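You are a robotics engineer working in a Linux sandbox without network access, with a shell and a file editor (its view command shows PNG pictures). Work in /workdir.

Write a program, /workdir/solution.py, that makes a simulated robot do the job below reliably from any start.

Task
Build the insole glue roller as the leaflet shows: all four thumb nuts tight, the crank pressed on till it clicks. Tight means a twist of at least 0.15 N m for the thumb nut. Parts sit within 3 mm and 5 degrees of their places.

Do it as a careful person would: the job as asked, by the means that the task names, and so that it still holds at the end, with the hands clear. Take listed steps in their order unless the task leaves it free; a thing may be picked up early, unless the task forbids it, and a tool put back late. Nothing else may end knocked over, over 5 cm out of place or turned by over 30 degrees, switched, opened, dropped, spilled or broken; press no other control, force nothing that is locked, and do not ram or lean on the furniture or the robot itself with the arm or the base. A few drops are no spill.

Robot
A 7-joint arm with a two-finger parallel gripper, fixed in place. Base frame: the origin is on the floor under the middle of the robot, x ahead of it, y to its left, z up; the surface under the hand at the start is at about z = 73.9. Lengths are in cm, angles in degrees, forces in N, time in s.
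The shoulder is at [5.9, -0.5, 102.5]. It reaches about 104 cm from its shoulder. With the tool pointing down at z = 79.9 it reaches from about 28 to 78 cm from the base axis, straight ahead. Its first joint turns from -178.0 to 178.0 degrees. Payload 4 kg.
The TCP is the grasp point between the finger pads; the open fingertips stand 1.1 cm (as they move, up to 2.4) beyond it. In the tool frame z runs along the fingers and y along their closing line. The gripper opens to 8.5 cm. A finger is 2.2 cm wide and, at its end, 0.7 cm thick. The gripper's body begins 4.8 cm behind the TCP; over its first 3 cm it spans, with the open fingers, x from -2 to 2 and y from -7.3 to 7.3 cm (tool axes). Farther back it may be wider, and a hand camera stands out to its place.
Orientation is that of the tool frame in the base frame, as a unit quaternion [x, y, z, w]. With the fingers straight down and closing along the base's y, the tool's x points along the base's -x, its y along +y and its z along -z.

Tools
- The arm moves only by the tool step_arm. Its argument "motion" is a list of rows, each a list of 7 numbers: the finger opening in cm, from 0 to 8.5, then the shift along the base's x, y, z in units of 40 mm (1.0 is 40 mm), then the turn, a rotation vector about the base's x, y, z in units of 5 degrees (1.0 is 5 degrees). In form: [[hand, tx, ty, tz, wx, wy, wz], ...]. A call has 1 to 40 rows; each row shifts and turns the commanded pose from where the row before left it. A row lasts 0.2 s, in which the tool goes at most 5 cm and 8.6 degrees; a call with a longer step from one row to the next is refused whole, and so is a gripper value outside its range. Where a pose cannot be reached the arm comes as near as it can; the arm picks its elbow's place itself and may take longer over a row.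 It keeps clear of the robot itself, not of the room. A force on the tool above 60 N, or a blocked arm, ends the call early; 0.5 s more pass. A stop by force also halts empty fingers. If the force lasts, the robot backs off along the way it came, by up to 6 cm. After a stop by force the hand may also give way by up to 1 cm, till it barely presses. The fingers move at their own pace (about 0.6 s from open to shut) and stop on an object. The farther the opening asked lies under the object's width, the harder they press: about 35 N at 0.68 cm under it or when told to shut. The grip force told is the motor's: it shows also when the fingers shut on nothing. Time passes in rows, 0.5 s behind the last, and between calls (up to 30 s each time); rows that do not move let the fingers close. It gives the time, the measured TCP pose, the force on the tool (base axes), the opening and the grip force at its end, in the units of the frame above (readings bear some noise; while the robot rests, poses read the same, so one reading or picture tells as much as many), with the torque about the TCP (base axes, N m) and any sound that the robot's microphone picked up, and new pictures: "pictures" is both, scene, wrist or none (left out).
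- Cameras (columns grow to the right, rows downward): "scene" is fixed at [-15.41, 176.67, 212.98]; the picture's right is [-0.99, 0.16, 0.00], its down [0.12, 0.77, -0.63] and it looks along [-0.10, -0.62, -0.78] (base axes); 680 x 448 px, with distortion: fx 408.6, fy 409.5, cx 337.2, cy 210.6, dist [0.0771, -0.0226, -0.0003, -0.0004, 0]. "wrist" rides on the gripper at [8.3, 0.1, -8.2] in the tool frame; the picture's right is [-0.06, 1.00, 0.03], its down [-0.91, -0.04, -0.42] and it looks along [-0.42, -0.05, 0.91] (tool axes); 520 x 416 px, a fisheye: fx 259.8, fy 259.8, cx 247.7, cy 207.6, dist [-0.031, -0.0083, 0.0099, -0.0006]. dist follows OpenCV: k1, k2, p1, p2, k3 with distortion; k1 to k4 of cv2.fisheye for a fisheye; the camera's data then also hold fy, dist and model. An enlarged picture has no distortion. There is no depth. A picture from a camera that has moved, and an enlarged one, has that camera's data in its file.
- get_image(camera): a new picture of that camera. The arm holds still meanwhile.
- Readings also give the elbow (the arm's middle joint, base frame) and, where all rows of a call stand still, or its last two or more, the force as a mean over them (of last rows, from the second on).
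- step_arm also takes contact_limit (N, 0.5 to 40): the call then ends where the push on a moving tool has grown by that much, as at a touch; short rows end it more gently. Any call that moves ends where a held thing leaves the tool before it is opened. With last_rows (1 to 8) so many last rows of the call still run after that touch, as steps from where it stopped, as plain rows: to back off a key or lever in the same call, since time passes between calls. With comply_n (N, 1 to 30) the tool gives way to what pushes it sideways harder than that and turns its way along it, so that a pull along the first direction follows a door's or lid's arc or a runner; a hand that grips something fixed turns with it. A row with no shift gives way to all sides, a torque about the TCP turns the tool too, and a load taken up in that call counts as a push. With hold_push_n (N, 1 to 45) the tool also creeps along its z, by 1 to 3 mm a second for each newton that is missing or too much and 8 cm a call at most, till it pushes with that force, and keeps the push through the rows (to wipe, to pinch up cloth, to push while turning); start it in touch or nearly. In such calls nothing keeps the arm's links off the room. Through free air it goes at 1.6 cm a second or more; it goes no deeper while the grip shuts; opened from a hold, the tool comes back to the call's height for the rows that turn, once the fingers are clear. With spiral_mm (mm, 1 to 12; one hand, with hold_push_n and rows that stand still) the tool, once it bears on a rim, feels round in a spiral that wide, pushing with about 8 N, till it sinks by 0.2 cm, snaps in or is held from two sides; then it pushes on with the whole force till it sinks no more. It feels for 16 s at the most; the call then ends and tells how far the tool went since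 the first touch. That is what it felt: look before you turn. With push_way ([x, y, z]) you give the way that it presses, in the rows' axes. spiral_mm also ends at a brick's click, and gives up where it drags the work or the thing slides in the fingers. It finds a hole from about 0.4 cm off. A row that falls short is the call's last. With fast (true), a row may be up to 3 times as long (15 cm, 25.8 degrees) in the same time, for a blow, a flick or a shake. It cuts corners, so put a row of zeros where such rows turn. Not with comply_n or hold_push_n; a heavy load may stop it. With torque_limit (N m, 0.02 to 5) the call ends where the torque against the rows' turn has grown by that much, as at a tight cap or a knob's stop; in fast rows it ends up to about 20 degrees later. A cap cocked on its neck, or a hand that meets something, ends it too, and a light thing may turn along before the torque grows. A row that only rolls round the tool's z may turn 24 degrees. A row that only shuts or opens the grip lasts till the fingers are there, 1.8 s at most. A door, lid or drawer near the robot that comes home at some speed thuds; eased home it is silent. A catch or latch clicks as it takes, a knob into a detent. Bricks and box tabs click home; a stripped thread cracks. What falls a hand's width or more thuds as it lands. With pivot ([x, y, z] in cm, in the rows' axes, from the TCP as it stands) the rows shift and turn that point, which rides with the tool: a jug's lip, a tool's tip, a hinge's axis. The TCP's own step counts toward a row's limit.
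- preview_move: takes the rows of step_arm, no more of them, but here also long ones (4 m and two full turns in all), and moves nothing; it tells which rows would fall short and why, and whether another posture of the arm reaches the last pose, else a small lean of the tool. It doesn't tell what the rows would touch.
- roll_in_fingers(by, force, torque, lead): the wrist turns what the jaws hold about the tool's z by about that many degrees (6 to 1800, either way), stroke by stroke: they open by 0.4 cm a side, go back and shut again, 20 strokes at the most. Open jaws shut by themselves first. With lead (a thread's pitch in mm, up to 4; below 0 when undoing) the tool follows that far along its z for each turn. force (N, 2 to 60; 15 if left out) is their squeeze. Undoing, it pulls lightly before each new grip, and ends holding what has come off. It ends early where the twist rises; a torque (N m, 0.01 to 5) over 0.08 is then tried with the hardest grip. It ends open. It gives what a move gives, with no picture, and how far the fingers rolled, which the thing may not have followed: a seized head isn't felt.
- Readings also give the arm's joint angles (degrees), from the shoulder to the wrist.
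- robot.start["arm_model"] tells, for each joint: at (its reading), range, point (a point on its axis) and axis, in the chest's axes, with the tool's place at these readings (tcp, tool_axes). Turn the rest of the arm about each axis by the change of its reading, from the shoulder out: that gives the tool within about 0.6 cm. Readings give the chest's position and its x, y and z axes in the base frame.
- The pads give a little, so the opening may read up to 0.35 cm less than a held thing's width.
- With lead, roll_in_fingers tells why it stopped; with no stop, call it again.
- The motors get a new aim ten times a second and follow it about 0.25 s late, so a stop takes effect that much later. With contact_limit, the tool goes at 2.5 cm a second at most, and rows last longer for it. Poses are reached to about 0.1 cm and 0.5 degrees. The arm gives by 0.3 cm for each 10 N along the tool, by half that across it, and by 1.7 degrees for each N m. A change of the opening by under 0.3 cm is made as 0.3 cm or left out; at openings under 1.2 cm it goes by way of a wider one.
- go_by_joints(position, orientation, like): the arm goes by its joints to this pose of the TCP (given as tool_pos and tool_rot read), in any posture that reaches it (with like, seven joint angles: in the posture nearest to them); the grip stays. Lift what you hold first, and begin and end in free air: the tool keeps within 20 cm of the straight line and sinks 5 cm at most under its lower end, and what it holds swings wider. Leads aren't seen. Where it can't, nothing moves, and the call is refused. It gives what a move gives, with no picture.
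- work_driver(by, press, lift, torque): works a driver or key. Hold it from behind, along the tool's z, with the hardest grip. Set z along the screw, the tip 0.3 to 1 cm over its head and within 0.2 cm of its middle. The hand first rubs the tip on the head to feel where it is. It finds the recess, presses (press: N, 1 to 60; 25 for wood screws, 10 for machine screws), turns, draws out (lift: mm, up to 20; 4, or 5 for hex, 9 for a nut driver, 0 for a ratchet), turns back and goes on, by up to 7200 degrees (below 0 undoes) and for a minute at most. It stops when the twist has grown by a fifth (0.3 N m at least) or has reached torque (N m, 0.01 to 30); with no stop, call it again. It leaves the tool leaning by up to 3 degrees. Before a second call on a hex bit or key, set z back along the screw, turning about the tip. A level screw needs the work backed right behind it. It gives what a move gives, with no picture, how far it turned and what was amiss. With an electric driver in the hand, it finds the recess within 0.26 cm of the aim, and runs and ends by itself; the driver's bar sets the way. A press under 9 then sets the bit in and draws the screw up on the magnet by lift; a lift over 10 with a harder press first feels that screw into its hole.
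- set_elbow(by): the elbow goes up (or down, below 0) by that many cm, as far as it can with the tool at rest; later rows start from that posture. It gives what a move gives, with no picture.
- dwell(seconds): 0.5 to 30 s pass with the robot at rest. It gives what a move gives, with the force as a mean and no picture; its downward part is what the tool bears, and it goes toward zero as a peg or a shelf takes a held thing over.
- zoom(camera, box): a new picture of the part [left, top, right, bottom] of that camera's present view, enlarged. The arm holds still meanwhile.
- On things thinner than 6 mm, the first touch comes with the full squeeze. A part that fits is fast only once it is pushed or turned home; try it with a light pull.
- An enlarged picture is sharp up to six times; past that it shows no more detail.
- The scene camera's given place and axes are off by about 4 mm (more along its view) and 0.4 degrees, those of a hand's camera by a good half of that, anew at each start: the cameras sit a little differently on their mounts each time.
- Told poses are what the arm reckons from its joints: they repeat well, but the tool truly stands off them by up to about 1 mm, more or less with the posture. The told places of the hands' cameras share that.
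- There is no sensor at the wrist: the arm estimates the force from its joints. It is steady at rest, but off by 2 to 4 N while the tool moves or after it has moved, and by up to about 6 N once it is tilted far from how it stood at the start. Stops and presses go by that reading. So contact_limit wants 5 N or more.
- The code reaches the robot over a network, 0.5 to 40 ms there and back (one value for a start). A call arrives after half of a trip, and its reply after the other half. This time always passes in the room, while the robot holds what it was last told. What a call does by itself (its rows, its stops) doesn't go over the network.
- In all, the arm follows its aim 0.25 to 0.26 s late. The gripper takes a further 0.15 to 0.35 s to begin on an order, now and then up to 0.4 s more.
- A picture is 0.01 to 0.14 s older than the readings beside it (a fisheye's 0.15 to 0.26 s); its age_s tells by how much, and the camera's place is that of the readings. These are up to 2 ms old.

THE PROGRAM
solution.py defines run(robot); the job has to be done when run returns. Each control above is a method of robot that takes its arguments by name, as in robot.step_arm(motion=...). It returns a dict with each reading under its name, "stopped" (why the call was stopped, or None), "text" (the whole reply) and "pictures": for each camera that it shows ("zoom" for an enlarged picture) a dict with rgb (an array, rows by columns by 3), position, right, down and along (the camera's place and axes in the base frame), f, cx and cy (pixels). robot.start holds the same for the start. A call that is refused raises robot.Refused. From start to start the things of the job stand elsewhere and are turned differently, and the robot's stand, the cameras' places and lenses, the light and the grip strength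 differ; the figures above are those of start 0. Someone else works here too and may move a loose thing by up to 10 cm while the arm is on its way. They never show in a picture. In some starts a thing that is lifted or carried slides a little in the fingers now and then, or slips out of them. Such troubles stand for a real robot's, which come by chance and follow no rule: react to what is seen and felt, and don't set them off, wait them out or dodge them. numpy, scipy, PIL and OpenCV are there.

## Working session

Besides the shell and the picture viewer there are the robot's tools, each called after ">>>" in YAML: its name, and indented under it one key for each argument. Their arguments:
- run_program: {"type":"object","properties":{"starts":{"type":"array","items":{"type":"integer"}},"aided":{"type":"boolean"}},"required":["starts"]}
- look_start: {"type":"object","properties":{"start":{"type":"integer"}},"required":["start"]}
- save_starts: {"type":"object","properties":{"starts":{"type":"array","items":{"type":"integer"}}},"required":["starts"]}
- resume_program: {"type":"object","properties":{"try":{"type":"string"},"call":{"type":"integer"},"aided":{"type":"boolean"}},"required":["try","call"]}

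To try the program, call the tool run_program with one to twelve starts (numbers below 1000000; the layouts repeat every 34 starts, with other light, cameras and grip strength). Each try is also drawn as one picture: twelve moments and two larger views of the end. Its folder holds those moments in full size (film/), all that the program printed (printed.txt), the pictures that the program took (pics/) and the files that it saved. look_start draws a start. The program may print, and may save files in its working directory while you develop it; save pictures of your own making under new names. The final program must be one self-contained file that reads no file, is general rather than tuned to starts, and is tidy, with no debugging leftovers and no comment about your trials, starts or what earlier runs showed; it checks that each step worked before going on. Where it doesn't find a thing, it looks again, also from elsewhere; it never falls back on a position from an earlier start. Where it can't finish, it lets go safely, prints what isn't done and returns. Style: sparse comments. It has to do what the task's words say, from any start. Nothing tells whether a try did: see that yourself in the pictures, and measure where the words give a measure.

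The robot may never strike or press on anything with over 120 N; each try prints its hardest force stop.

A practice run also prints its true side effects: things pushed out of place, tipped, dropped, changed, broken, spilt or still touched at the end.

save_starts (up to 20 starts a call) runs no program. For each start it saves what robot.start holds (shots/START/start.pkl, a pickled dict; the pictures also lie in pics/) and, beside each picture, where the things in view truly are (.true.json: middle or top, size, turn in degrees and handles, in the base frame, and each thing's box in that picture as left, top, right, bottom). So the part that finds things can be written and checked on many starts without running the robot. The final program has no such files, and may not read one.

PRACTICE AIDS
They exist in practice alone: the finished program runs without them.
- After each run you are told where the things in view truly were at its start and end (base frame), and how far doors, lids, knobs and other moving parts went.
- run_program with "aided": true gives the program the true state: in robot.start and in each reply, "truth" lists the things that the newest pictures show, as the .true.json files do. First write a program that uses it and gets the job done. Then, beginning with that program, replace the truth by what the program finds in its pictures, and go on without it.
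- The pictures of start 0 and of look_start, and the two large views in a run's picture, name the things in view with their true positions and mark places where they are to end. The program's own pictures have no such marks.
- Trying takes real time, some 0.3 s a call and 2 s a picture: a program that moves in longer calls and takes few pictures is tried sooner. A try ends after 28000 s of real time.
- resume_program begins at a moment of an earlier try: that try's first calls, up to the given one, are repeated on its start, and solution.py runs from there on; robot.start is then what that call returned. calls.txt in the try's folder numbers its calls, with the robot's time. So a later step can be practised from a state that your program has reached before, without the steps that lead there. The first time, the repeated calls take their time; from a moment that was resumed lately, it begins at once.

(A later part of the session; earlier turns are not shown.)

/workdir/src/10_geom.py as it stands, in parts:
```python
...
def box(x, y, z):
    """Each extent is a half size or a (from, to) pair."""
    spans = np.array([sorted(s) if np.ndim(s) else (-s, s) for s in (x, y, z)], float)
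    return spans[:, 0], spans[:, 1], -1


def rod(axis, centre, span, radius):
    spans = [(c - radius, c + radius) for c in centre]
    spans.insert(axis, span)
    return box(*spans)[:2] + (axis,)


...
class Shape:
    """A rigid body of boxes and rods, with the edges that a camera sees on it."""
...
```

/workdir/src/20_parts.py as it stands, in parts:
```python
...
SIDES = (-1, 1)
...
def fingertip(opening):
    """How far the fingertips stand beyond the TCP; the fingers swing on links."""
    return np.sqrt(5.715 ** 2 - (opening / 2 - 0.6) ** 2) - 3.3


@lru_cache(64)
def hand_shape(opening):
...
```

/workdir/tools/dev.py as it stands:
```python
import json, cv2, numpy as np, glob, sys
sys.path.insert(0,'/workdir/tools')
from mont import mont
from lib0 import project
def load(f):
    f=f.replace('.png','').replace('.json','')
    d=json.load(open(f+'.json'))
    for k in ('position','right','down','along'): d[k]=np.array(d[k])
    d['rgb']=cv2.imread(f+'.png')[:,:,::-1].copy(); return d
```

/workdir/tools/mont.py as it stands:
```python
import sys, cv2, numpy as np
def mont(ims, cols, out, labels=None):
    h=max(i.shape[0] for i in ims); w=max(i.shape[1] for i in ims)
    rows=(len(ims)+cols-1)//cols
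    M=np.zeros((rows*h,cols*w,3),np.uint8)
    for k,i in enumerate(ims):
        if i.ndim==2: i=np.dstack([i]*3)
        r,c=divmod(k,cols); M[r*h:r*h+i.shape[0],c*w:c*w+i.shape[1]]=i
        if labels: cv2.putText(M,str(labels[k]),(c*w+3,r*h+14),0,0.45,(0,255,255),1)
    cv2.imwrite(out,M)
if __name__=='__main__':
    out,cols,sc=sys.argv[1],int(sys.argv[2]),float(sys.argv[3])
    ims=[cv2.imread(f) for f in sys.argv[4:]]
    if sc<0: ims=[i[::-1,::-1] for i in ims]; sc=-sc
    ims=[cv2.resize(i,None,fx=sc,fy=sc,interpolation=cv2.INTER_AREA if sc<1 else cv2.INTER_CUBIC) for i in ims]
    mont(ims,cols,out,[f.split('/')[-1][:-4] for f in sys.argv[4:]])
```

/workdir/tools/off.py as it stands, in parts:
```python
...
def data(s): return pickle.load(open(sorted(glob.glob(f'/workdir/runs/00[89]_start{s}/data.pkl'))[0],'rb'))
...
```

```bash
cd /workdir && cat src/30_vision.py src/50_arm.py tmp/collect.py tools/off.py tmp/col.py
```

```text
# ---------------------------------------------------------------- pictures

class Picture:
    """An image with its camera's pose (x right, y down, z along the view) and what blocks the view."""

    def __init__(self, rgb, pose, f, centre, fisheye=None, blockers=()):
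        self.rgb, self.pose, self.f, self.centre = rgb, pose, f, np.array(centre, float)
        self.fisheye, self.blockers = fisheye, list(blockers)
        self.size = np.array(rgb.shape[1::-1])
        self.valid = np.ones(rgb.shape[:2], bool)
        if fisheye is not None:
            rows, columns = np.indices(rgb.shape[:2])
            self.valid = np.hypot(columns - centre[0], rows - centre[1]) < 0.98 * f

    @property
    def eye(self):
        return self.pose[:3, 3]

    def project(self, points):
        local = (points - self.eye) @ self.pose[:3, :3]
        if self.fisheye is None:
            return self.centre + self.f * local[..., :2] / np.maximum(local[..., 2:], 1e-3)
        off = np.hypot(local[..., :1], local[..., 1:2]) + 1e-9
        theta = np.arctan2(off, local[..., 2:])
        bent = theta * np.polyval([*self.fisheye[::-1], 1], np.minimum(theta, 1.3) ** 2)
        return self.centre + self.f * bent * local[..., :2] / off

    def lookup(self, image, pixels):
        at = np.clip(np.rint(pixels), 0, self.size - 1).astype(int)
        return image[at[..., 1], at[..., 0]]

    def shows(self, points, others=()):
        pixels = self.project(points)
        seen = ((pixels > 3) & (pixels < self.size - 4)).all(1) & self.lookup(self.valid, pixels)
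        for shape, pose in [*self.blockers, *others]:
            back = inv(pose)
            seen[seen] = ~shape.hides(apply(back, points[seen]), apply(back, self.eye), 0.08)
        return seen

    def edges_of(self, shape, pose, others=()):
        """Visible edge points, their directions, and the directions across them as seen."""
        points, directions = shape.edges(apply(inv(pose), self.eye))
        points, directions = apply(pose, points), directions @ pose[:3, :3].T
        seen = self.shows(points, others)
        points, directions = points[seen], directions[seen]
        return points, directions, unit(np.cross(directions, points - self.eye))

    def silhouette(self, shape, pose):
        mask = np.zeros(self.rgb.shape[:2], np.uint8)
        for corners in shape.corners:
            pixels = np.clip(self.project(apply(pose, corners)), -3000, 3000)
            cv2.fillConvexPoly(mask, cv2.convexHull(np.rint(pixels).astype(np.int32)), 1)
        return mask

    def pixel_size(self, point):
        return max((point - self.eye) @ self.pose[:3, 2], 0.7 * norm(point - self.eye)) / self.f

    @cached_property
    def smooth(self):
        return cv2.GaussianBlur(self.rgb.astype(np.float32), (0, 0), 1.0)

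    @cached_property
    def edge_distances(self):
        """For eight directions, each pixel's distance to the nearest edge that runs that way."""
        level = np.log(self.smooth + 30) * 1000
        gx, gy = cv2.Sobel(level, cv2.CV_32F, 1, 0), cv2.Sobel(level, cv2.CV_32F, 0, 1)
        strongest = (gx * gx + gy * gy).argmax(2)[..., None]
        gx, gy = (np.take_along_axis(g, strongest, 2)[..., 0] for g in (gx, gy))
        floor = max(45.0, 2.6 * float(np.median(np.hypot(gx, gy)[self.valid])))
        edge = cv2.Canny(gx.astype(np.int16), gy.astype(np.int16), floor, 1.8 * floor, L2gradient=True) > 0
        way = (np.arctan2(gy, gx) + np.pi / 2) * 8 / np.pi
        return np.array([cv2.distanceTransform((~edge | (np.abs((way - k + 4) % 8 - 4) > 1.1)).astype(np.uint8),
                                               cv2.DIST_L2, 3) for k in range(8)])

    def agreement(self, points, directions, tolerance, offsets=((0, 0, 0),)):
        """How well edge points lie on the picture's edges, from 0 to 1, for each offset."""
        if len(points) < 12:
            return np.zeros(len(offsets))
        run = self.project(points + 0.05 * directions) - self.project(points)
        way = np.rint(np.arctan2(run[:, 1], run[:, 0]) * 8 / np.pi).astype(int) % 8
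        at = np.clip(np.rint(self.project(points + np.asarray(offsets)[:, None])), 0, self.size - 1).astype(int)
        tolerance = max(2.5, tolerance / self.pixel_size(points.mean(0)))
        off = np.minimum(self.edge_distances[way, at[..., 1], at[..., 0]] / tolerance, 1)
        return (1 - off ** 2).mean(1)

    def support(self, shape, pose, others=()):
        return self.agreement(*self.edges_of(shape, pose, others)[:2], 0.07)[0]

    def search(self, shape, pose, offsets, turns, tolerance, others=()):
        """The best of the given offsets and turns of a pose."""
        points, directions, _ = self.edges_of(shape, pose, others)
        best = (0, pose)
        for vector in turns:
            change = turn(vector, apply(pose, shape.centre))
            scores = self.agreement(apply(change, points), directions @ change[:3, :3].T, tolerance, offsets)
            if scores.max() > best[0]:
                best = (scores.max(), shift(offsets[scores.argmax()]) @ change @ pose)
        return best

    def misfit(self, shape, pose, reach, others=()):
        """Edge points, the directions across them, how far off the seen edges lie, and weights."""
        points, directions, across = self.edges_of(shape, pose, others)
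        if not len(points):
            return points, across, np.zeros(0), np.zeros(0)
        pixel = self.pixel_size(points.mean(0))
        count = int(np.clip(reach / pixel / 0.7, 4, 30))
        step = max(reach / count, 0.7 * pixel)
        ticks = np.arange(-count - 2, count + 3) * step
        at = self.project(points)
        sideways = (self.project(points + 0.01 * across) - at) / 0.01
        lengthways = (self.project(points + 0.01 * directions) - at) / 0.01 * min(1.5 * pixel, 0.08)
        grid = at[:, None] + ticks[:, None] * sideways[:, None]
        profile = sum(cv2.remap(self.smooth, (grid + k * lengthways[:, None]).astype(np.float32), None,
                                cv2.INTER_CUBIC, borderMode=cv2.BORDER_REPLICATE) for k in (-1, 0, 1)) / 3
        slope = norm(profile[:, 2:] - profile[:, :-2], axis=2) * pixel / (2 * step)
        slope /= profile.mean((1, 2))[:, None] + 30
        before, here, after = slope[:, :-2], slope[:, 1:-1], slope[:, 2:]
        strength = here ** 2 / (here ** 2 + 0.025 ** 2) * (here >= before) * (here > after)
        merit = strength * here ** 0.25 * np.exp(-(ticks[2:-2] / ticks[-3]) ** 2)
        pick = np.arange(len(points)), merit.argmax(1)
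        fraction = (after - before)[pick] / (2 * np.maximum((2 * here - before - after)[pick], 1e-9))
        return points, across, ticks[2:-2][pick[1]] + np.clip(fraction, -1, 1) * step, strength[pick]


ON_TABLE = (5, 5, 0, 0, 0, 60)


def robust_step(rows, errors, weights, scale, slack, moved=0):
    """Least squares that ignores outliers; slack is how far each unknown is expected to be off."""
    slack = np.maximum(slack, 1e-6)
    step = np.zeros(rows.shape[1])
    for width in (2 * scale, scale, scale):
        w = weights / (1 + ((errors - rows @ step) / width) ** 2) ** 2 / 0.06 ** 2
        step = np.linalg.solve(rows.T @ (rows * w[:, None]) + np.diag(slack ** -2.0),
                               rows.T @ (w * errors) - moved / slack ** 2)
    return step


def motion_rows(points, across, centre, axes):
    return np.c_[across @ axes, np.radians(np.cross(points - centre, across)) @ axes]


def fit(pictures, shape, pose, slack=ON_TABLE, axes=np.eye(3), reaches=(0.3, 0.15, 0.08, 0.08), others=()):
    """Moves a pose, within slack along and about the axes, till the shape's edges match the pictures."""
    moved = np.zeros(6)
    for reach in reaches:
        points, across, errors, weights = map(np.concatenate,
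                                              zip(*(p.misfit(shape, pose, reach, others) for p in pictures)))
        if len(points) < 12:
            break
        centre = apply(pose, shape.centre)
        scale = max(reach / 2, pictures[0].pixel_size(centre))
        step = robust_step(motion_rows(points, across, centre, axes), errors, weights, scale, slack, moved)
        pose = shift(axes @ step[:3]) @ turn(axes @ step[3:], centre) @ pose
        moved += step
    return pose


def lattice(step, *spans):
    """All sums of multiples of the span vectors' directions, within their lengths."""
    ticks = [np.outer(np.arange(-int(norm(s) / step), int(norm(s) / step) + 1) * step, unit(s)) for s in spans]
    points = np.zeros((1, 3))
    for tick in ticks:
        points = (points[:, None] + tick).reshape(-1, 3)
    return points[np.argsort(norm(points, axis=1), kind="stable")]


# ---------------------------------------------------------------- the arm

DOWN = np.diag([1.0, -1, -1, 1])
OPEN = 8.5


class Trouble(Exception):
    """A step did not work out."""


def hand_pose(point, yaw, tilt=0.0):
    """Fingers down, the camera's side toward yaw; a tilt lifts that side."""
    return shift(point) @ turn(yaw * Z) @ turn(-tilt * Y) @ DOWN


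def lean_and_yaw(pose):
    lean = unit(np.cross(-Z, pose[:3, 2])) * angle(-Z, pose[:3, 2])
    return lean, bearing((turn(-lean) @ pose)[:3, 0])


def eased(steps):
    """Fractions of a move that starts and ends softly and goes no faster than in so many steps."""
    count = int(np.ceil(steps)) + 2
    pace = np.minimum(np.minimum(np.arange(1, count + 1), np.arange(count, 0, -1)), 3)
    return np.cumsum(pace) / pace.sum()


def camera_pose(data):
    pose = shift(data["position"])
    pose[:3, :3] = Rotation.from_matrix(np.c_[data["right"], data["down"], data["along"]]).as_matrix()
    return pose


class Arm:
    """Moves the hand to absolute poses and takes pictures with its camera."""

    def __init__(self, robot):
        self.robot, self.reading = robot, robot.start
        self.aim = self.pose
        self.grip = min(OPEN, self.opening)
        self.lens = robot.start["pictures"]["wrist"]
        self.told_mount = inv(self.pose) @ camera_pose(self.lens)
        self.mount = self.told_mount
        model = robot.start["arm_model"]
        joints = np.array(model["point"])
        self.shoulder = robot.start["chest position"] + np.r_[joints[0, :2], joints[1, 2]]
        self.upper, self.fore, self.hand = norm(np.diff([*joints[1::2], model["tcp"]], axis=0), axis=1)

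    @property
    def pose(self):
        pose = shift(self.reading["tool_pos"])
        pose[:3, :3] = Rotation.from_quat(self.reading["tool_rot"]).as_matrix()
        return pose

    @property
    def opening(self):
        return self.reading["opening"]

    @property
    def force(self):
        return np.array(self.reading["force"])

    def call(self, control, **arguments):
        reply = getattr(self.robot, control)(**arguments)
        if "tool_pos" in reply:
            self.reading = reply
        return reply

    def azimuth(self, point):
        return bearing(point - self.shoulder)

    def wrist(self, pose):
        return apply(pose, -self.hand * Z)

    def reaches(self, pose, spare=0.8):
        out = self.wrist(pose) - self.shoulder
        span = norm(out)
        if not 26 < span < self.upper + self.fore - spare or norm(out[:2]) < 20:
            return False
        bend = np.degrees(np.arccos(min(1, (span ** 2 + self.fore ** 2 - self.upper ** 2) / (2 * span * self.fore))))
        return angle(out, pose[:3, 2]) - 0.7 * bend < 113

    def twist(self, pose):
        """About how far the last joint stands from the middle of its range in this pose."""
        here = self.reading["joint angles"][6] - lean_and_yaw(self.aim)[1] + self.azimuth(self.wrist(self.aim))
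        return wrap(here + lean_and_yaw(pose)[1] - self.azimuth(self.wrist(pose)))

    def follow(self, poses, **options):
        """Goes through the poses, one a row. Returns why it stopped early, or None."""
        for first in range(0, len(poses), 40):
            rows, aim = [], self.aim
            for pose in poses[first:first + 40]:
                rows.append(np.r_[self.grip, (pose[:3, 3] - aim[:3, 3]) / 4, turn_between(aim, pose) / 5].tolist())
                aim = pose
            reply = self.call("step_arm", motion=rows, **options)
            short = "short" in reply["text"] or norm(self.pose[:3, 3] - aim[:3, 3]) > 2
            self.aim = self.pose if reply["stopped"] or short else aim
            if reply["stopped"] or short:
                return reply["stopped"] or "the pose is out of reach"
        return None

    def path_to(self, goal, pace):
        """A straight path at up to pace cm a row."""
        start, spin = self.aim, turn_between(self.aim, goal)
        way = goal[:3, 3] - start[:3, 3]
        return [shift(t * way) @ turn(t * spin, start[:3, 3]) @ start
                for t in eased(max(norm(way) / pace, norm(spin) / 8))]

    def swing(self, start, goal):
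        """A path round the robot that turns the hand the way its last joint allows."""
        ends = []
        for pose in start, goal:
            lean, yaw = lean_and_yaw(pose)
            out = pose[:3, 3] - self.shoulder
            ends.append(np.r_[norm(out[:2]), bearing(out), out[2], yaw, apply(turn(-bearing(out) * Z), lean)])
        a, b = ends
        b[3] += 360 * round((a[3] + self.twist(goal) - self.twist(start) + b[1] - a[1] - b[3]) / 360)
        length = norm([b[0] - a[0], np.radians(b[1] - a[1]) * max(a[0], b[0]), b[2] - a[2]])
        spin = abs(b[3] - a[3]) + norm(b[4:] - a[4:]) + abs(b[1] - a[1]) * np.radians(max(norm(a[4:]), norm(b[4:])))
        states = [a + t * (b - a) for t in eased(max(length / 4, spin / 8.3))]
        return [shift(self.shoulder + s[0] * heading(s[1]) + s[2] * Z) @ turn(apply(turn(s[1] * Z), s[4:]))
                @ turn(s[3] * Z) @ DOWN for s in states]

    def go(self, poses, **options):
        stop = self.follow(poses, **options)
        if stop:
            raise Trouble(stop)

    def move(self, goal, pace=3.0, rest=0):
        self.go(self.path_to(goal, pace) + [goal] * rest)

    def settle(self):
        """In free air, takes out what is left between the aim and the pose reached."""
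        goal = self.aim
        if norm(goal[:3, 3] - self.pose[:3, 3]) > 0.04 or norm(turn_between(self.pose, goal)) > 0.25:
            self.aim = self.pose
            self.go([goal] * 3)

    def set_grip(self, opening, rows=3):
        self.grip = float(np.clip(opening, 0, OPEN))
        self.follow([self.aim] * rows)

    def picture(self, data):
        tool = camera_pose(data) @ inv(self.told_mount)
        return Picture(np.asarray(data["rgb"]), tool @ self.mount, data["f"], (data["cx"], data["cy"]),
                       data.get("dist"), [(hand_shape(round(self.opening, 1)), tool)])

    def look(self):
        return self.picture(self.call("get_image", camera="wrist")["pictures"]["wrist"])

    def zoom(self, points, border=12):
        """An enlarged picture that holds the points, as far as they are in view."""
        view = self.picture(self.lens)
        view.pose = self.pose @ self.mount
        pixels = np.clip(view.project(points), view.centre - 0.7 * view.f, view.centre + 0.7 * view.f)
        middle, half = (pixels.max(0) + pixels.min(0)) / 2, np.maximum(np.ptp(pixels, axis=0) / 2 + border, 44)
        frame = np.clip([middle - half, middle + half], 0, view.size).astype(int).ravel().tolist()
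        return self.picture(self.call("zoom", camera="wrist", box=frame)["pictures"]["zoom"])


import time, pickle
def run(robot):
    t0=time.time()
    arm=Arm(robot)
    b=[t for t in robot.start['truth'] if 'base' in t['name']][0]
    z0=b['foot_top_z'][0]; B=shift(*b['centre'][:2],z0)@turn(b['yaw']*Z)@shift(0,1.45,0)
    out={'B':B,'truth':list(robot.start['truth']),'survey':[],'cal':[],'mount':arm.mount}
    def keep(p): return dict(rgb=p.rgb,pose=p.pose,f=p.f,centre=p.centre,fisheye=p.fisheye,opening=arm.opening)
    def to(T,rest=2): arm.go(arm.swing(arm.aim,T)+[T]*rest)
    def view(az,r,h,tilt):
        T=hand_pose(0*Z,az,tilt); p=arm.shoulder+r*heading(az); p[2]=z0+h
        return shift(p-apply(T,arm.mount[:3,3]))@T
    arm.move(shift(0,0,max(0,z0+30-arm.aim[2,3]))@arm.aim)
    az=arm.azimuth(B[:3,3])
    for a,r in [(arm.azimuth(arm.aim[:3,3])-az,52),(-33,44),(0,44),(33,44),(30,66),(0,66),(-30,66)]:
        to(view(az+a,r,43,18)); rep=arm.call("get_image", camera="wrist"); out['survey'].append(keep(arm.picture(rep['pictures']['wrist']))); out['truth']+=rep['truth']
    for ph in (-135,-45,45,135):
        to(hand_pose(apply(B,(0,0,24))+2*heading(az+ph),az+ph),3)
        out['cal'].append(keep(arm.zoom(apply(B,np.vstack(BASE.corners)))))
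    ph=min((b['yaw'],b['yaw']+180),key=lambda y:abs(wrap(y-az)))
    arm.grip=4
    to(hand_pose(apply(B,(0,0,21)),ph),3)
    out['fing']=keep(arm.zoom(apply(arm.pose,[(x,y,z) for x in(-1.1,1.1) for y in(-2.8,2.8) for z in(-1.4,2.3)])))
    arm.grip=0
    arm.move(hand_pose(apply(B,(0,0,4.8)),ph),rest=3)
    arm.follow(arm.path_to(shift(0,0,-1.6)@arm.aim,.12),contact_limit=6); r=arm.call('dwell',seconds=.5)
    out['touch']=(r['tool_pos'],r['force'])
    arm.move(hand_pose(apply(B,(0,0,24)),ph))
    pickle.dump(out,open('data.pkl','wb')); print(round(time.time()-t0),round(t0%10000),round(r['tool_pos'][2]-z0,2),r['force'][2])
import sys,glob,pickle,time; sys.path.insert(0,'/workdir/tools')
from mont import mont
for _f in sorted(glob.glob('/workdir/src/*.py')): exec(compile(open(_f).read(),_f,'exec'))
np.set_printoptions(precision=2,suppress=True,linewidth=200)
def data(s): return pickle.load(open(sorted(glob.glob(f'/workdir/runs/00[89]_start{s}/data.pkl'))[0],'rb'))
STARTS=[2,9,33,20,32,30,14,23,19,4,8,28,16,29]
def mk(d,k): return Picture(k['rgb'],k['pose'],k['f'],k['centre'],k['fisheye'],[(hand_shape(round(k['opening'],1)),k['pose']@inv(d['mount']))])
def draw(p,items,im=None,col=(0,255,255)):
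    im=p.rgb[:,:,::-1].copy() if im is None else im
    for s,T in items:
        for u in p.project(p.edges_of(s,T)[0]): cv2.circle(im,tuple(np.rint(u*16).astype(int)),8,col,-1,cv2.LINE_AA,4)
    return im
exec(open('tools/off.py').read())
K={'glue roller base':(BASE,(0,1.45,0),(0,120,0)),'glue trough':(TROUGH,0*Z,(255,0,255)),'bottom bearing':(BOTTOM_BEARING,0*Z,(0,140,220)),'feed plate':(FEED_PLATE,0*Z,(200,200,0)),'middle bearing':(MIDDLE_BEARING,0*Z,(255,0,0)),'bearing cover':(COVER,0*Z,(0,0,0)),'buffer sleeve':(SLEEVE,0*Z,(0,0,255)),'top bridge':(BRIDGE,0*Z,(0,220,0)),'thumb nut':(NUT,0*Z,(0,220,220))}
ims=[np.full((500,600,3),255,np.uint8) for _ in range(3)]
st={}
for im in ims:
    for k in range(0,600,50): cv2.line(im,(k,0),(k,500),(200 if k==300 else 235,)*3); cv2.line(im,(0,k),(600,k),(200 if k==250 else 235,)*3)
for s in STARTS:
    d=data(s); th={(t['name'],tuple(t['centre'])):t for t in d['truth']}
    for k in d['survey'][1:]+d['cal']:
        p=mk(d,k); L=np.log(p.smooth+10); lum=L.mean(2)
        gm=np.hypot(cv2.Sobel(cv2.GaussianBlur(lum,(0,0),1),cv2.CV_32F,1,0),cv2.Sobel(cv2.GaussianBlur(lum,(0,0),1),cv2.CV_32F,0,1))/8
        n,lab=cv2.connectedComponents(((gm<.012)&p.valid).astype(np.uint8),connectivity=4); w=np.bincount(lab.ravel(),np.exp(4*lum).ravel()); w[0]=0; tb=lab==w.argmax()
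        L=L-np.median(L[tb],0)
        def add(name,v,c):
            a,b,l=v[0]-v[1],v[2]-v[1],v.mean(); st.setdefault(name,[]).append((a,b,l))
            cv2.circle(ims[0],(int(300+200*a),int(250-200*b)),1,c,-1); cv2.circle(ims[1],(int(300+200*l),int(250-200*b)),1,c,-1); cv2.circle(ims[2],(int(300+200*l),int(250-200*a)),1,c,-1)
        for t in th.values():
            if t['name'] not in K: continue
            sh,o,c=K[t['name']]; T=shift(*t['centre'][:2],d['B'][2,3])@turn(t['yaw']*Z)@shift(o)
            if not p.shows(apply(T,sh.corners[0])).all() or angle(T[:3,3]-p.eye,-Z)>40: continue
            m=cv2.erode(p.silhouette(sh,T),np.ones((3,3)))>0
            add(t['name'],np.median(L[m],0),c)
        v=L[tb]; add('shadow',v[v.mean(1)<=np.percentile(v.mean(1),.5)].mean(0),(150,150,150))
mont(ims,3,'tmp/a.png')
for k,v in st.items(): print(k,len(v),np.percentile(v,[1,50,99],axis=0).T.ravel())
```

View /workdir/start0/pics/000_wrist.png

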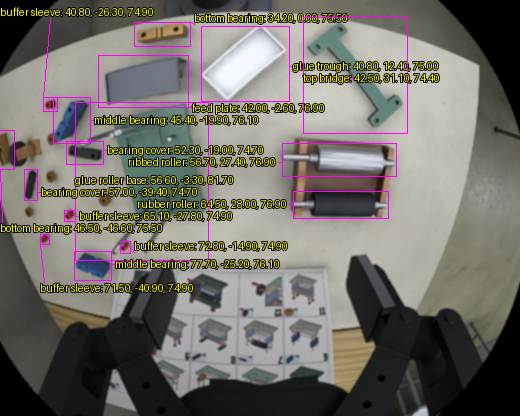

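```bash
cd /workdir && cat tools/mont.py tools/dims.py && ls runs/006_start0/pics runs/009_start14 shots/0 shots/0/pics && cat > tmp/v1.py <<'E'
exec(open('tools/off.py').read())
ims=[]
for s in (2,33,14):
    d=data(s)
    ims+=[k['rgb'][:,:,::-1] for k in d['survey'][1:4]]
mont(ims,3,'tmp/a.png')
d=data(2)
for t in {(t['name'],tuple(t['centre'])):t for t in d['truth']}.values(): print(t)
E
python tmp/v1.py
```

```text
import sys, cv2, numpy as np
def mont(ims, cols, out, labels=None):
    h=max(i.shape[0] for i in ims); w=max(i.shape[1] for i in ims)
    rows=(len(ims)+cols-1)//cols
    M=np.zeros((rows*h,cols*w,3),np.uint8)
    for k,i in enumerate(ims):
        if i.ndim==2: i=np.dstack([i]*3)
        r,c=divmod(k,cols); M[r*h:r*h+i.shape[0],c*w:c*w+i.shape[1]]=i
        if labels: cv2.putText(M,str(labels[k]),(c*w+3,r*h+14),0,0.45,(0,255,255),1)
    cv2.imwrite(out,M)
if __name__=='__main__':
    out,cols,sc=sys.argv[1],int(sys.argv[2]),float(sys.argv[3])
    ims=[cv2.imread(f) for f in sys.argv[4:]]
    if sc<0: ims=[i[::-1,::-1] for i in ims]; sc=-sc
    ims=[cv2.resize(i,None,fx=sc,fy=sc,interpolation=cv2.INTER_AREA if sc<1 else cv2.INTER_CUBIC) for i in ims]
    mont(ims,cols,out,[f.split('/')[-1][:-4] for f in sys.argv[4:]])
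import sys; sys.path.insert(0,'/workdir/tools')
from dev import load, mont
exec(open('/workdir/src/10_geom.py').read()); exec(open('/workdir/src/30_vision.py').read())
np.set_printoptions(precision=3,suppress=True,linewidth=200)
def P(f):
    d=load(f); T=np.eye(4); T[:3,:3]=Rotation.from_matrix(np.c_[d['right'],d['down'],d['along']]).as_matrix(); T[:3,3]=d['position']
    p=Picture(d['rgb'],T,d['f'],(d['cx'],d['cy']),d.get('dist')); p.told=T.copy(); return p
def draw(p,items,im=None):
    im=p.rgb[:,:,::-1].copy() if im is None else im
    for s,T in items:
        for u in p.project(p.edges_of(s,T)[0]): cv2.circle(im,tuple(np.rint(u*16).astype(int)),10,(0,255,255),-1,cv2.LINE_AA,4)
    return im
S2=(-1,1)
def base(d): return Shape([box(d['hx'],(d['y0'],d['y1']),(0,d['h']))]+[rod(2,(i*d['px'],j*d['py']),(1,d['ph']),d['pr']) for i in S2 for j in S2]+[rod(2,(i*d['px'],j*d['py']),(d['top']-.03,d['top']),d['tr']) for i in S2 for j in S2]
  +[rod(2,(i*d['qx'],d['qy']),(1,d['qh']-.25),d['qr']) for i in S2]+[rod(2,(i*d['qx'],d['qy']),(d['qh']-.03,d['qh']),d['qt']) for i in S2]+[box((i*d['rx0'],i*d['rx1']),d['ry1'],(1,d['rh'])) for i in S2]+[box((i*d['re'],i*d['rx1']),(j*d['ry0'],j*d['ry1']),(1,d['rh'])) for i in S2 for j in S2],step=.3)
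def bear(d): return Shape([box(d['w'],d['l'],(0,d['h']))],[rod(2,(0,j*d['p']),(0,d['h']),d['r']) for j in S2]+[rod(0,(0,d['h']),d['w'],d['g'])],[((-.9,j*d['g'],d['h']),(.9,j*d['g'],d['h'])) for j in S2])
def cover(d): return Shape([box(d['w'],d['l'],(0,d['h']))],[rod(2,(0,j*d['p']),(0,d['h']),d['r']) for j in S2])
def ring(d): return Shape([rod(2,(0,0),(0,d['h']),d['R'])],[rod(2,(0,0),(0,d['h']),d['r'])],step=.2)
def trough(d): return Shape([box(d['l'],d['w'],(0,d['h']))],[box(d['l']-d['t'],d['w']-d['t'],(.3,d['h']))])
def bridge(d): return Shape([box(8,d['w'],(0,d['h']))]+[box((i*d['a'],i*d['b']),d['l'],(0,d['h'])) for i in S2],[rod(2,(i*d['px'],j*d['py']),(0,d['h']),d['r']) for i in S2 for j in S2])
def roller(d): return Shape([rod(0,(0,0),d['l'],d['R']),rod(0,(0,0),d['cl'],d['cr']),rod(0,(0,0),(-d['a'],d['b']),d['r'])])
def feed(d): return Shape([box(d['l']-d['t'],(d['y0'],d['y0']+d['wt']),(0,d['wh'])),box(d['l'],(d['y0']+d['wt'],2.65),(d['h']-.3,d['h']))]+[box((i*(d['l']-d['t']),i*d['l']),(d['y0']+d['wt'],2.65),(d['s0'],d['s1'])) for i in S2]+[rod(2,(i*d['tx'],d['ty']),(0,d['h']-.1),d['tr']) for i in S2])
def crank(d): return Shape([rod(0,(0,0),(0,d['t']),d['R']),rod(0,(0,0),(0,d['hl']),d['hr']),rod(0,(0,d['hz']),(1,3.6),d['r0']),rod(0,(0,d['hz']),(3.6,d['l']),d['r1'])])
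def stand(d): return Shape([box((d['x0'],d['x1']),d['w'],(0,d['h'])),box(d['ux'],d['uy'],(0,d['uh']))])
def cradle(d): return Shape([box(d['b'],d['w'],(0,d['f']))]+[box((i*d['a'],i*d['b']),d['w'],(0,d['h'])) for i in S2])
at=lambda x,y,a,z=0:shift(x,y,73.9+z)@turn(a*Z)
M=[('base',base,dict(hx=9.5,y0=-8.2,y1=5.3,h=1.4,px=7.8,py=2.7,ph=15.3,pr=.4,top=15.6,tr=.3,qx=4.5,qy=-5.6,qh=4.2,qr=.4,qt=.28,rx0=6.2,rx1=6.6,ry0=3.02,ry1=3.42,re=3.5,rh=1.8),at(56.6,-3.3,-176)@shift(0,1.45,0)),
('bb',bear,dict(w=.9,l=3.8,h=3.2,p=2.7,r=.47,g=.56),at(34.2,0,177)),('bb2',bear,dict(w=.9,l=3.8,h=3.2,p=2.7,r=.47,g=.56),at(46.5,-46.6,95)),('mb',bear,dict(w=.9,l=3.8,h=4.4,p=2.7,r=.47,g=.56),at(45.4,-19.9,43)),
('cov',cover,dict(w=.9,l=3.8,h=1.6,p=2.7,r=.47),at(52.3,-19,-16)),('cov2',cover,dict(w=.9,l=3.8,h=1.6,p=2.7,r=.47),at(57,-39.4,-131)),
('nut',ring,dict(h=1.3,R=1.2,r=.38),at(62.2,-16.4,0)),('sleeve',ring,dict(h=2,R=.9,r=.48),at(65.1,-27.8,0)),('trough',trough,dict(l=6.05,w=2.9,h=2.2,t=.25),at(40.8,12.4,-51)),
('bridge',bridge,dict(w=1.25,h=1,a=6.6,b=8.9,l=3.8,px=7.8,py=2.7,r=.47),at(42.5,31.1,-139)),
('rib',roller,dict(l=5.5,R=2.2,cl=6.8,cr=.7,a=8.9,b=11,r=.5),at(56.7,27.4,-93.5,3)@shift(-1.05,0,0)),('rub',roller,dict(l=5.5,R=2.2,cl=6.8,cr=.7,a=8.9,b=8.9,r=.5),at(64.5,28,-94,3)),
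('feed',feed,dict(l=6,t=.2,y0=-2.65,wt=.25,wh=5.6,h=5.3,s0=5,s1=6.1,tx=4.6,ty=-.4,tr=.9),at(42,-2.6,-90)),
('crank',crank,dict(t=1.4,R=2.75,hl=2.5,hr=1.1,hz=-1.9,r0=.53,r1=.6,l=5.2),at(48.55,-35.55,-90,4.6)),
('stand',stand,dict(x0=-2,x1=2,w=1.8,h=.4,ux=.55,uy=1.2,uh=5.7),at(48.6,-34.7,-90)),('cradle',cradle,dict(b=8.45,a=7.25,w=6.5,f=.4,h=3.3),at(60.6,28.2,-94))]
if __name__=='__main__':
    import glob
    pics=[P(f) for f in sorted(glob.glob('runs/006_start0/pics/*zoom.png'))]
    M=[list(m) for m in M]; cor=shift(0,.28,.02)@turn([.125,.044,.28]); zs=0
    for it,reach in enumerate((.4,.3,.2,.15,.12,.1,.08,.08,.08,.08)):
        for p in pics: p.pose=p.told@cor
        offs=np.cumsum([7]+[4+len(m[2]) for m in M]); R=[];E=[];W=[]; shapes=[m[1](m[2]) for m in M]
        for k,(name,fn,d,T) in enumerate(M):
            s=shapes[k]; pert=[fn({**d,key:d[key]+.003}) for key in d]
            from scipy.spatial import cKDTree
            for p in pics:
                if not p.shows(apply(T,s.skin[::7])).any(): continue
                pts,ac,e,w=p.misfit(s,T,reach,[(shapes[j],M[j][3]) for j in range(len(M)) if j!=k and norm(M[j][3][:3,3]-T[:3,3])<30])
                if not len(pts): continue
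                r=np.zeros((len(pts),offs[-1])); r[:,:6]=-motion_rows(pts,ac,p.eye,p.pose[:3,:3]); r[:,6]=ac[:,2]
                r[:,offs[k]:offs[k]+4]=motion_rows(pts,ac,T[:3,3],np.eye(3))[:,[0,1,2,5]]
                if it>1:
                  for j,ps in enumerate(pert):
                    q=apply(T,ps.edges(apply(inv(T),p.eye))[0]); dd,ii=cKDTree(q).query(pts); r[:,offs[k]+4+j]=((q[ii]-pts)*ac).sum(1)/.003*(dd<.008)
                R.append(r);E.append(e);W.append(w*min(1,(.03/p.pixel_size(T[:3,3]))**2))
        sl=np.r_[[.3]*3,[.3]*3,.1,np.concatenate([[1,1,.3*(m[0] in('rib','rub','crank')),3]+[.15]*len(m[2]) for m in M])]
        st=robust_step(np.vstack(R),np.concatenate(E),np.concatenate(W),reach/2,sl)
        cor=cor@shift(st[:3])@turn(st[3:6]); zs+=st[6]
        for k,m in enumerate(M):
            v=st[offs[k]:offs[k+1]]; m[3]=shift(v[0],v[1],v[2]+st[6])@turn(v[3]*Z,m[3][:3,3])@m[3]
            for key,dv in zip(m[2],v[4:]): m[2][key]+=dv
        print(reach,cor[:3,3],turn_between(np.eye(4),cor),round(zs,3),np.median(np.abs(np.concatenate(E))).round(4))
    for m in M: print(m[0],m[3][:3,3],round(bearing(m[3][:3,0]),2),' '.join(f'{k}={v:.2f}' for k,v in m[2].items()))
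    items=[(m[1](m[2]),m[3]) for m in M]
    mont([draw(pics[i-1],items) for i in (19,20,15,16,29,26)],3,'tmp/a.png')
runs/006_start0/pics:
000_scene.json
000_scene.png
000_wrist.json
000_wrist.png
003_zoom.json
003_zoom.png
004_zoom.json
004_zoom.png
005_zoom.json
005_zoom.png
006_zoom.json
006_zoom.png
007_zoom.json
007_zoom.png
008_zoom.json
008_zoom.png
012_zoom.json
012_zoom.png
013_zoom.json
013_zoom.png
014_zoom.json
014_zoom.png
015_zoom.json
015_zoom.png
018_zoom.json
018_zoom.png
019_zoom.json
019_zoom.png
023_zoom.json
023_zoom.png
024_zoom.json
024_zoom.png
027_zoom.json
027_zoom.png
028_zoom.json
028_zoom.png
029_zoom.json
029_zoom.png
033_zoom.json
033_zoom.png
034_zoom.json
034_zoom.png
035_zoom.json
035_zoom.png
036_zoom.json
036_zoom.png
040_zoom.json
040_zoom.png
041_zoom.json
041_zoom.png
044_zoom.json
044_zoom.png
045_zoom.json
045_zoom.png
046_zoom.json
046_zoom.png
047_zoom.json
047_zoom.png
048_zoom.json
048_zoom.png
052_zoom.json
052_zoom.png
053_zoom.json
053_zoom.png
056_zoom.json
056_zoom.png
060_zoom.json
060_zoom.png
063_zoom.json
063_zoom.png
064_zoom.json
064_zoom.png
065_wrist.json
065_wrist.png
066_wrist.json
066_wrist.png
067_wrist.json
067_wrist.png
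069_wrist.json
069_wrist.png
070_wrist.json
070_wrist.png

runs/009_start14:
calls.txt
data.pkl
film
film.png
pics
printed.txt
solution.py

shots/0:
pics
start.pkl

shots/0/pics:
000_scene.json
000_scene.png
000_scene.true.json
000_wrist.json
000_wrist.png
000_wrist.true.json
{'name': 'glue roller base', 'centre': [27.2, 53.0, 81.1], 'size': [19.0, 13.5, 15.6], 'yaw': -50.0, 'tilt': 0, 'foot_top_z': [73.2, 88.9]}
{'name': 'glue trough', 'centre': [9.8, 43.8, 74.3], 'size': [12.1, 5.8, 2.2], 'yaw': -46.0, 'tilt': 0, 'foot_top_z': [73.2, 75.4]}
{'name': 'bottom bearing', 'centre': [49.7, 23.6, 74.8], 'size': [1.8, 7.6, 3.2], 'yaw': 174.0, 'tilt': 0, 'foot_top_z': [73.2, 76.4]}
{'name': 'bottom bearing', 'centre': [46.4, 45.0, 74.8], 'size': [1.8, 7.6, 3.2], 'yaw': 153.0, 'tilt': 0, 'foot_top_z': [73.2, 76.4]}
{'name': 'ribbed roller', 'centre': [7.4, 65.4, 76.2], 'size': [4.4, 4.4, 19.9], 'yaw': -126.0, 'tilt': 90, 'foot_top_z': [73.6, 78.8]}
{'name': 'feed plate', 'centre': [36.1, 64.6, 76.3], 'size': [12.0, 5.3, 6.1], 'yaw': 136.0, 'tilt': 0, 'foot_top_z': [73.2, 79.3]}
{'name': 'middle bearing', 'centre': [68.0, 24.5, 75.5], 'size': [1.8, 7.6, 4.4], 'yaw': 174.0, 'tilt': 0, 'foot_top_z': [73.2, 77.7]}
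{'name': 'middle bearing', 'centre': [41.3, 34.8, 75.5], 'size': [1.8, 7.6, 4.4], 'yaw': -24.0, 'tilt': 0, 'foot_top_z': [73.2, 77.7]}
{'name': 'rubber roller', 'centre': [11.1, 72.4, 76.2], 'size': [4.4, 4.4, 17.8], 'yaw': 54.0, 'tilt': 90, 'foot_top_z': [73.6, 78.8]}
{'name': 'bearing cover', 'centre': [61.1, 39.9, 74.0], 'size': [1.8, 7.6, 1.6], 'yaw': -22.0, 'tilt': 0, 'foot_top_z': [73.2, 74.8]}
{'name': 'bearing cover', 'centre': [22.1, 31.7, 74.0], 'size': [1.8, 7.6, 1.6], 'yaw': -126.0, 'tilt': 0, 'foot_top_z': [73.2, 74.8]}
{'name': 'buffer sleeve', 'centre': [56.4, 42.5, 74.2], 'size': [1.8, 1.8, 2.0], 'yaw': -113.0, 'tilt': 0, 'foot_top_z': [73.2, 75.2]}
{'name': 'buffer sleeve', 'centre': [44.7, 30.5, 74.2], 'size': [1.8, 1.8, 2.0], 'yaw': -168.0, 'tilt': 0, 'foot_top_z': [73.2, 75.2]}
{'name': 'buffer sleeve', 'centre': [58.6, 48.7, 74.2], 'size': [1.8, 1.8, 2.0], 'yaw': 136.0, 'tilt': 0, 'foot_top_z': [73.2, 75.2]}
{'name': 'buffer sleeve', 'centre': [42.2, 28.3, 74.2], 'size': [1.8, 1.8, 2.0], 'yaw': 88.0, 'tilt': 0, 'foot_top_z': [73.2, 75.2]}
{'name': 'top bridge', 'centre': [-8.2, 61.8, 73.7], 'size': [17.8, 7.6, 1.0], 'yaw': -50.0, 'tilt': 0, 'foot_top_z': [73.2, 74.2]}
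{'name': 'thumb nut', 'centre': [45.9, 56.4, 74.0], 'size': [2.5, 2.5, 1.5], 'yaw': 140.0, 'tilt': 0, 'foot_top_z': [73.2, 74.7]}
{'name': 'thumb nut', 'centre': [68.2, 35.2, 74.0], 'size': [2.5, 2.5, 1.5], 'yaw': 104.0, 'tilt': 0, 'foot_top_z': [73.2, 74.7]}
```

View /workdir/tmp/a.png

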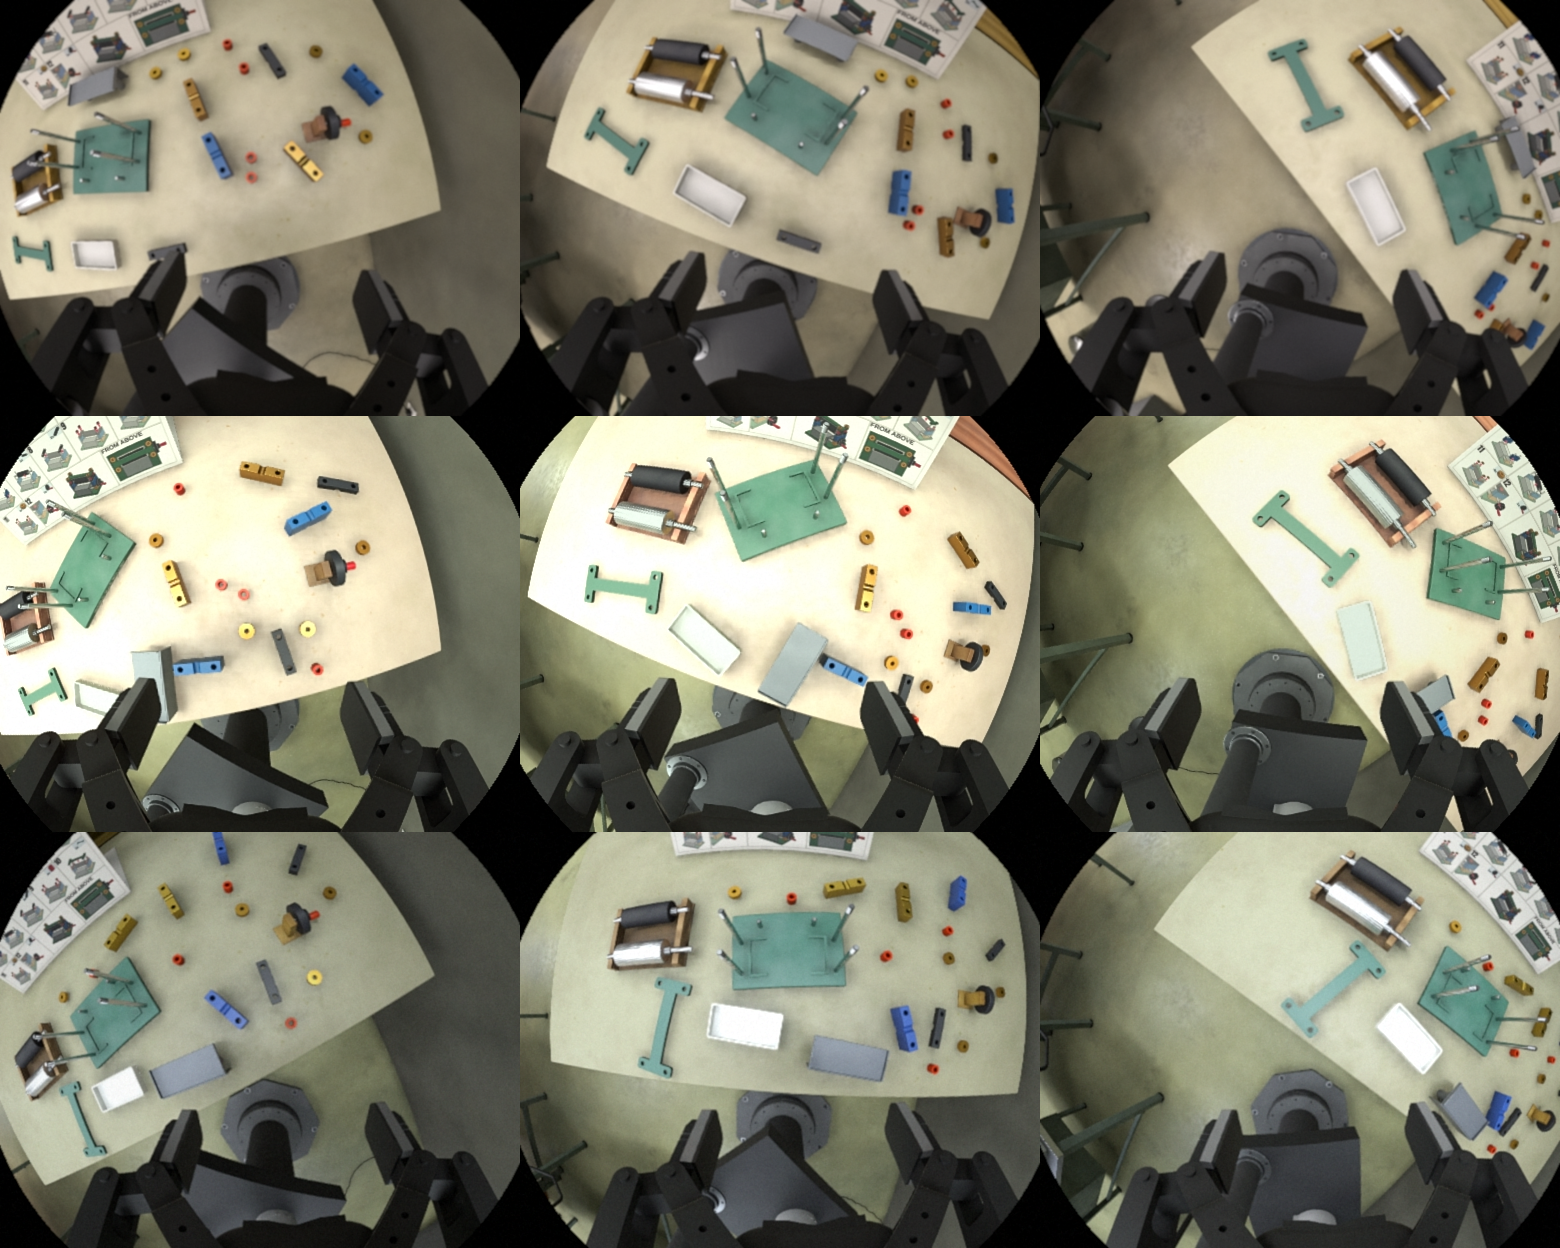

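```bash
cd /workdir && python - <<'E'
s=open('src/20_parts.py').read()
i=s.index('@lru_cache(64)')
s=s[:i]+'''@lru_cache(128)
def gripper_shape(opening):
    tip, pad = fingertip(opening), opening / 2
    solids = [box(2, 4.3, (-10.2, -4.8))]
    for s in SIDES:
        solids += [box(1.12, (s * pad, s * (pad + 0.72)), (tip - 3.8, tip)),
                   box(0.75, (s * (pad + 0.3), s * (pad + 1.35)), (tip - 4.2, tip - 0.6)),
                   box(1.4, (s * pad, s * (pad + 3.1)), (tip - 5.7, tip - 4)),
                   box(1.8, (s * max(pad - 1.8, 0), s * (5 + pad / 2)), (tip - 7.2, tip - 5.7)),
                   box(1.4, (s * 4, s * (6.4 + pad / 5)), (-9.5, tip - 7.2))]
    return Shape(solids)


@lru_cache(128)
def hand_shape(opening):
    wrist = [rod(2, (0, 0), (-20, -10.2), 3.8), rod(2, (0, 0), (-35, -20), 4.6), box((-5.3, -3.1), 1.7, (-12.1, -8.3))]
    cameras = [box((5.6, 9.8), 1.7, (-11.7, -8)), box((3, 7), 1, (-12.6, -9.8)), box((3.2, 7.5), 4.6, (-16.4, -13.9))]
    return Shape(gripper_shape(opening).solids + wrist + cameras)


'''
open('src/20_parts.py','w').write(s)
E
sed -i 's/\[(hand_shape(round/[(gripper_shape(round/' src/50_arm.py tools/off.py && python tmp/col.py
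```

```text
glue roller base 112 [-0.44 -0.31 -0.22 -0.08  0.02  0.1  -0.64 -0.38 -0.15]
bottom bearing 97 [ 0.05  0.17  0.24 -0.79 -0.48 -0.27 -0.91 -0.41  0.09]
middle bearing 67 [-0.59 -0.36 -0.17  0.29  0.45  0.59 -0.95 -0.56 -0.15]
bearing cover 70 [-0.09 -0.05 -0.02  0.1   0.13  0.18 -1.11 -0.75 -0.38]
buffer sleeve 239 [ 0.34  0.74  1.03 -0.52 -0.1   0.18 -1.03 -0.67 -0.34]
thumb nut 133 [-0.03  0.14  0.24 -1.   -0.51 -0.19 -0.84 -0.3   0.28]
shadow 140 [-0.08  0.    0.05 -0.12 -0.    0.12 -0.7  -0.27 -0.15]
glue trough 35 [-0.09 -0.04  0.01  0.06  0.09  0.14 -0.02  0.23  0.44]
feed plate 38 [-0.12 -0.07 -0.05  0.06  0.15  0.21 -0.69 -0.18  0.03]
top bridge 37 [-0.38 -0.3  -0.21 -0.07  0.01  0.09 -0.56 -0.34 -0.08]
```

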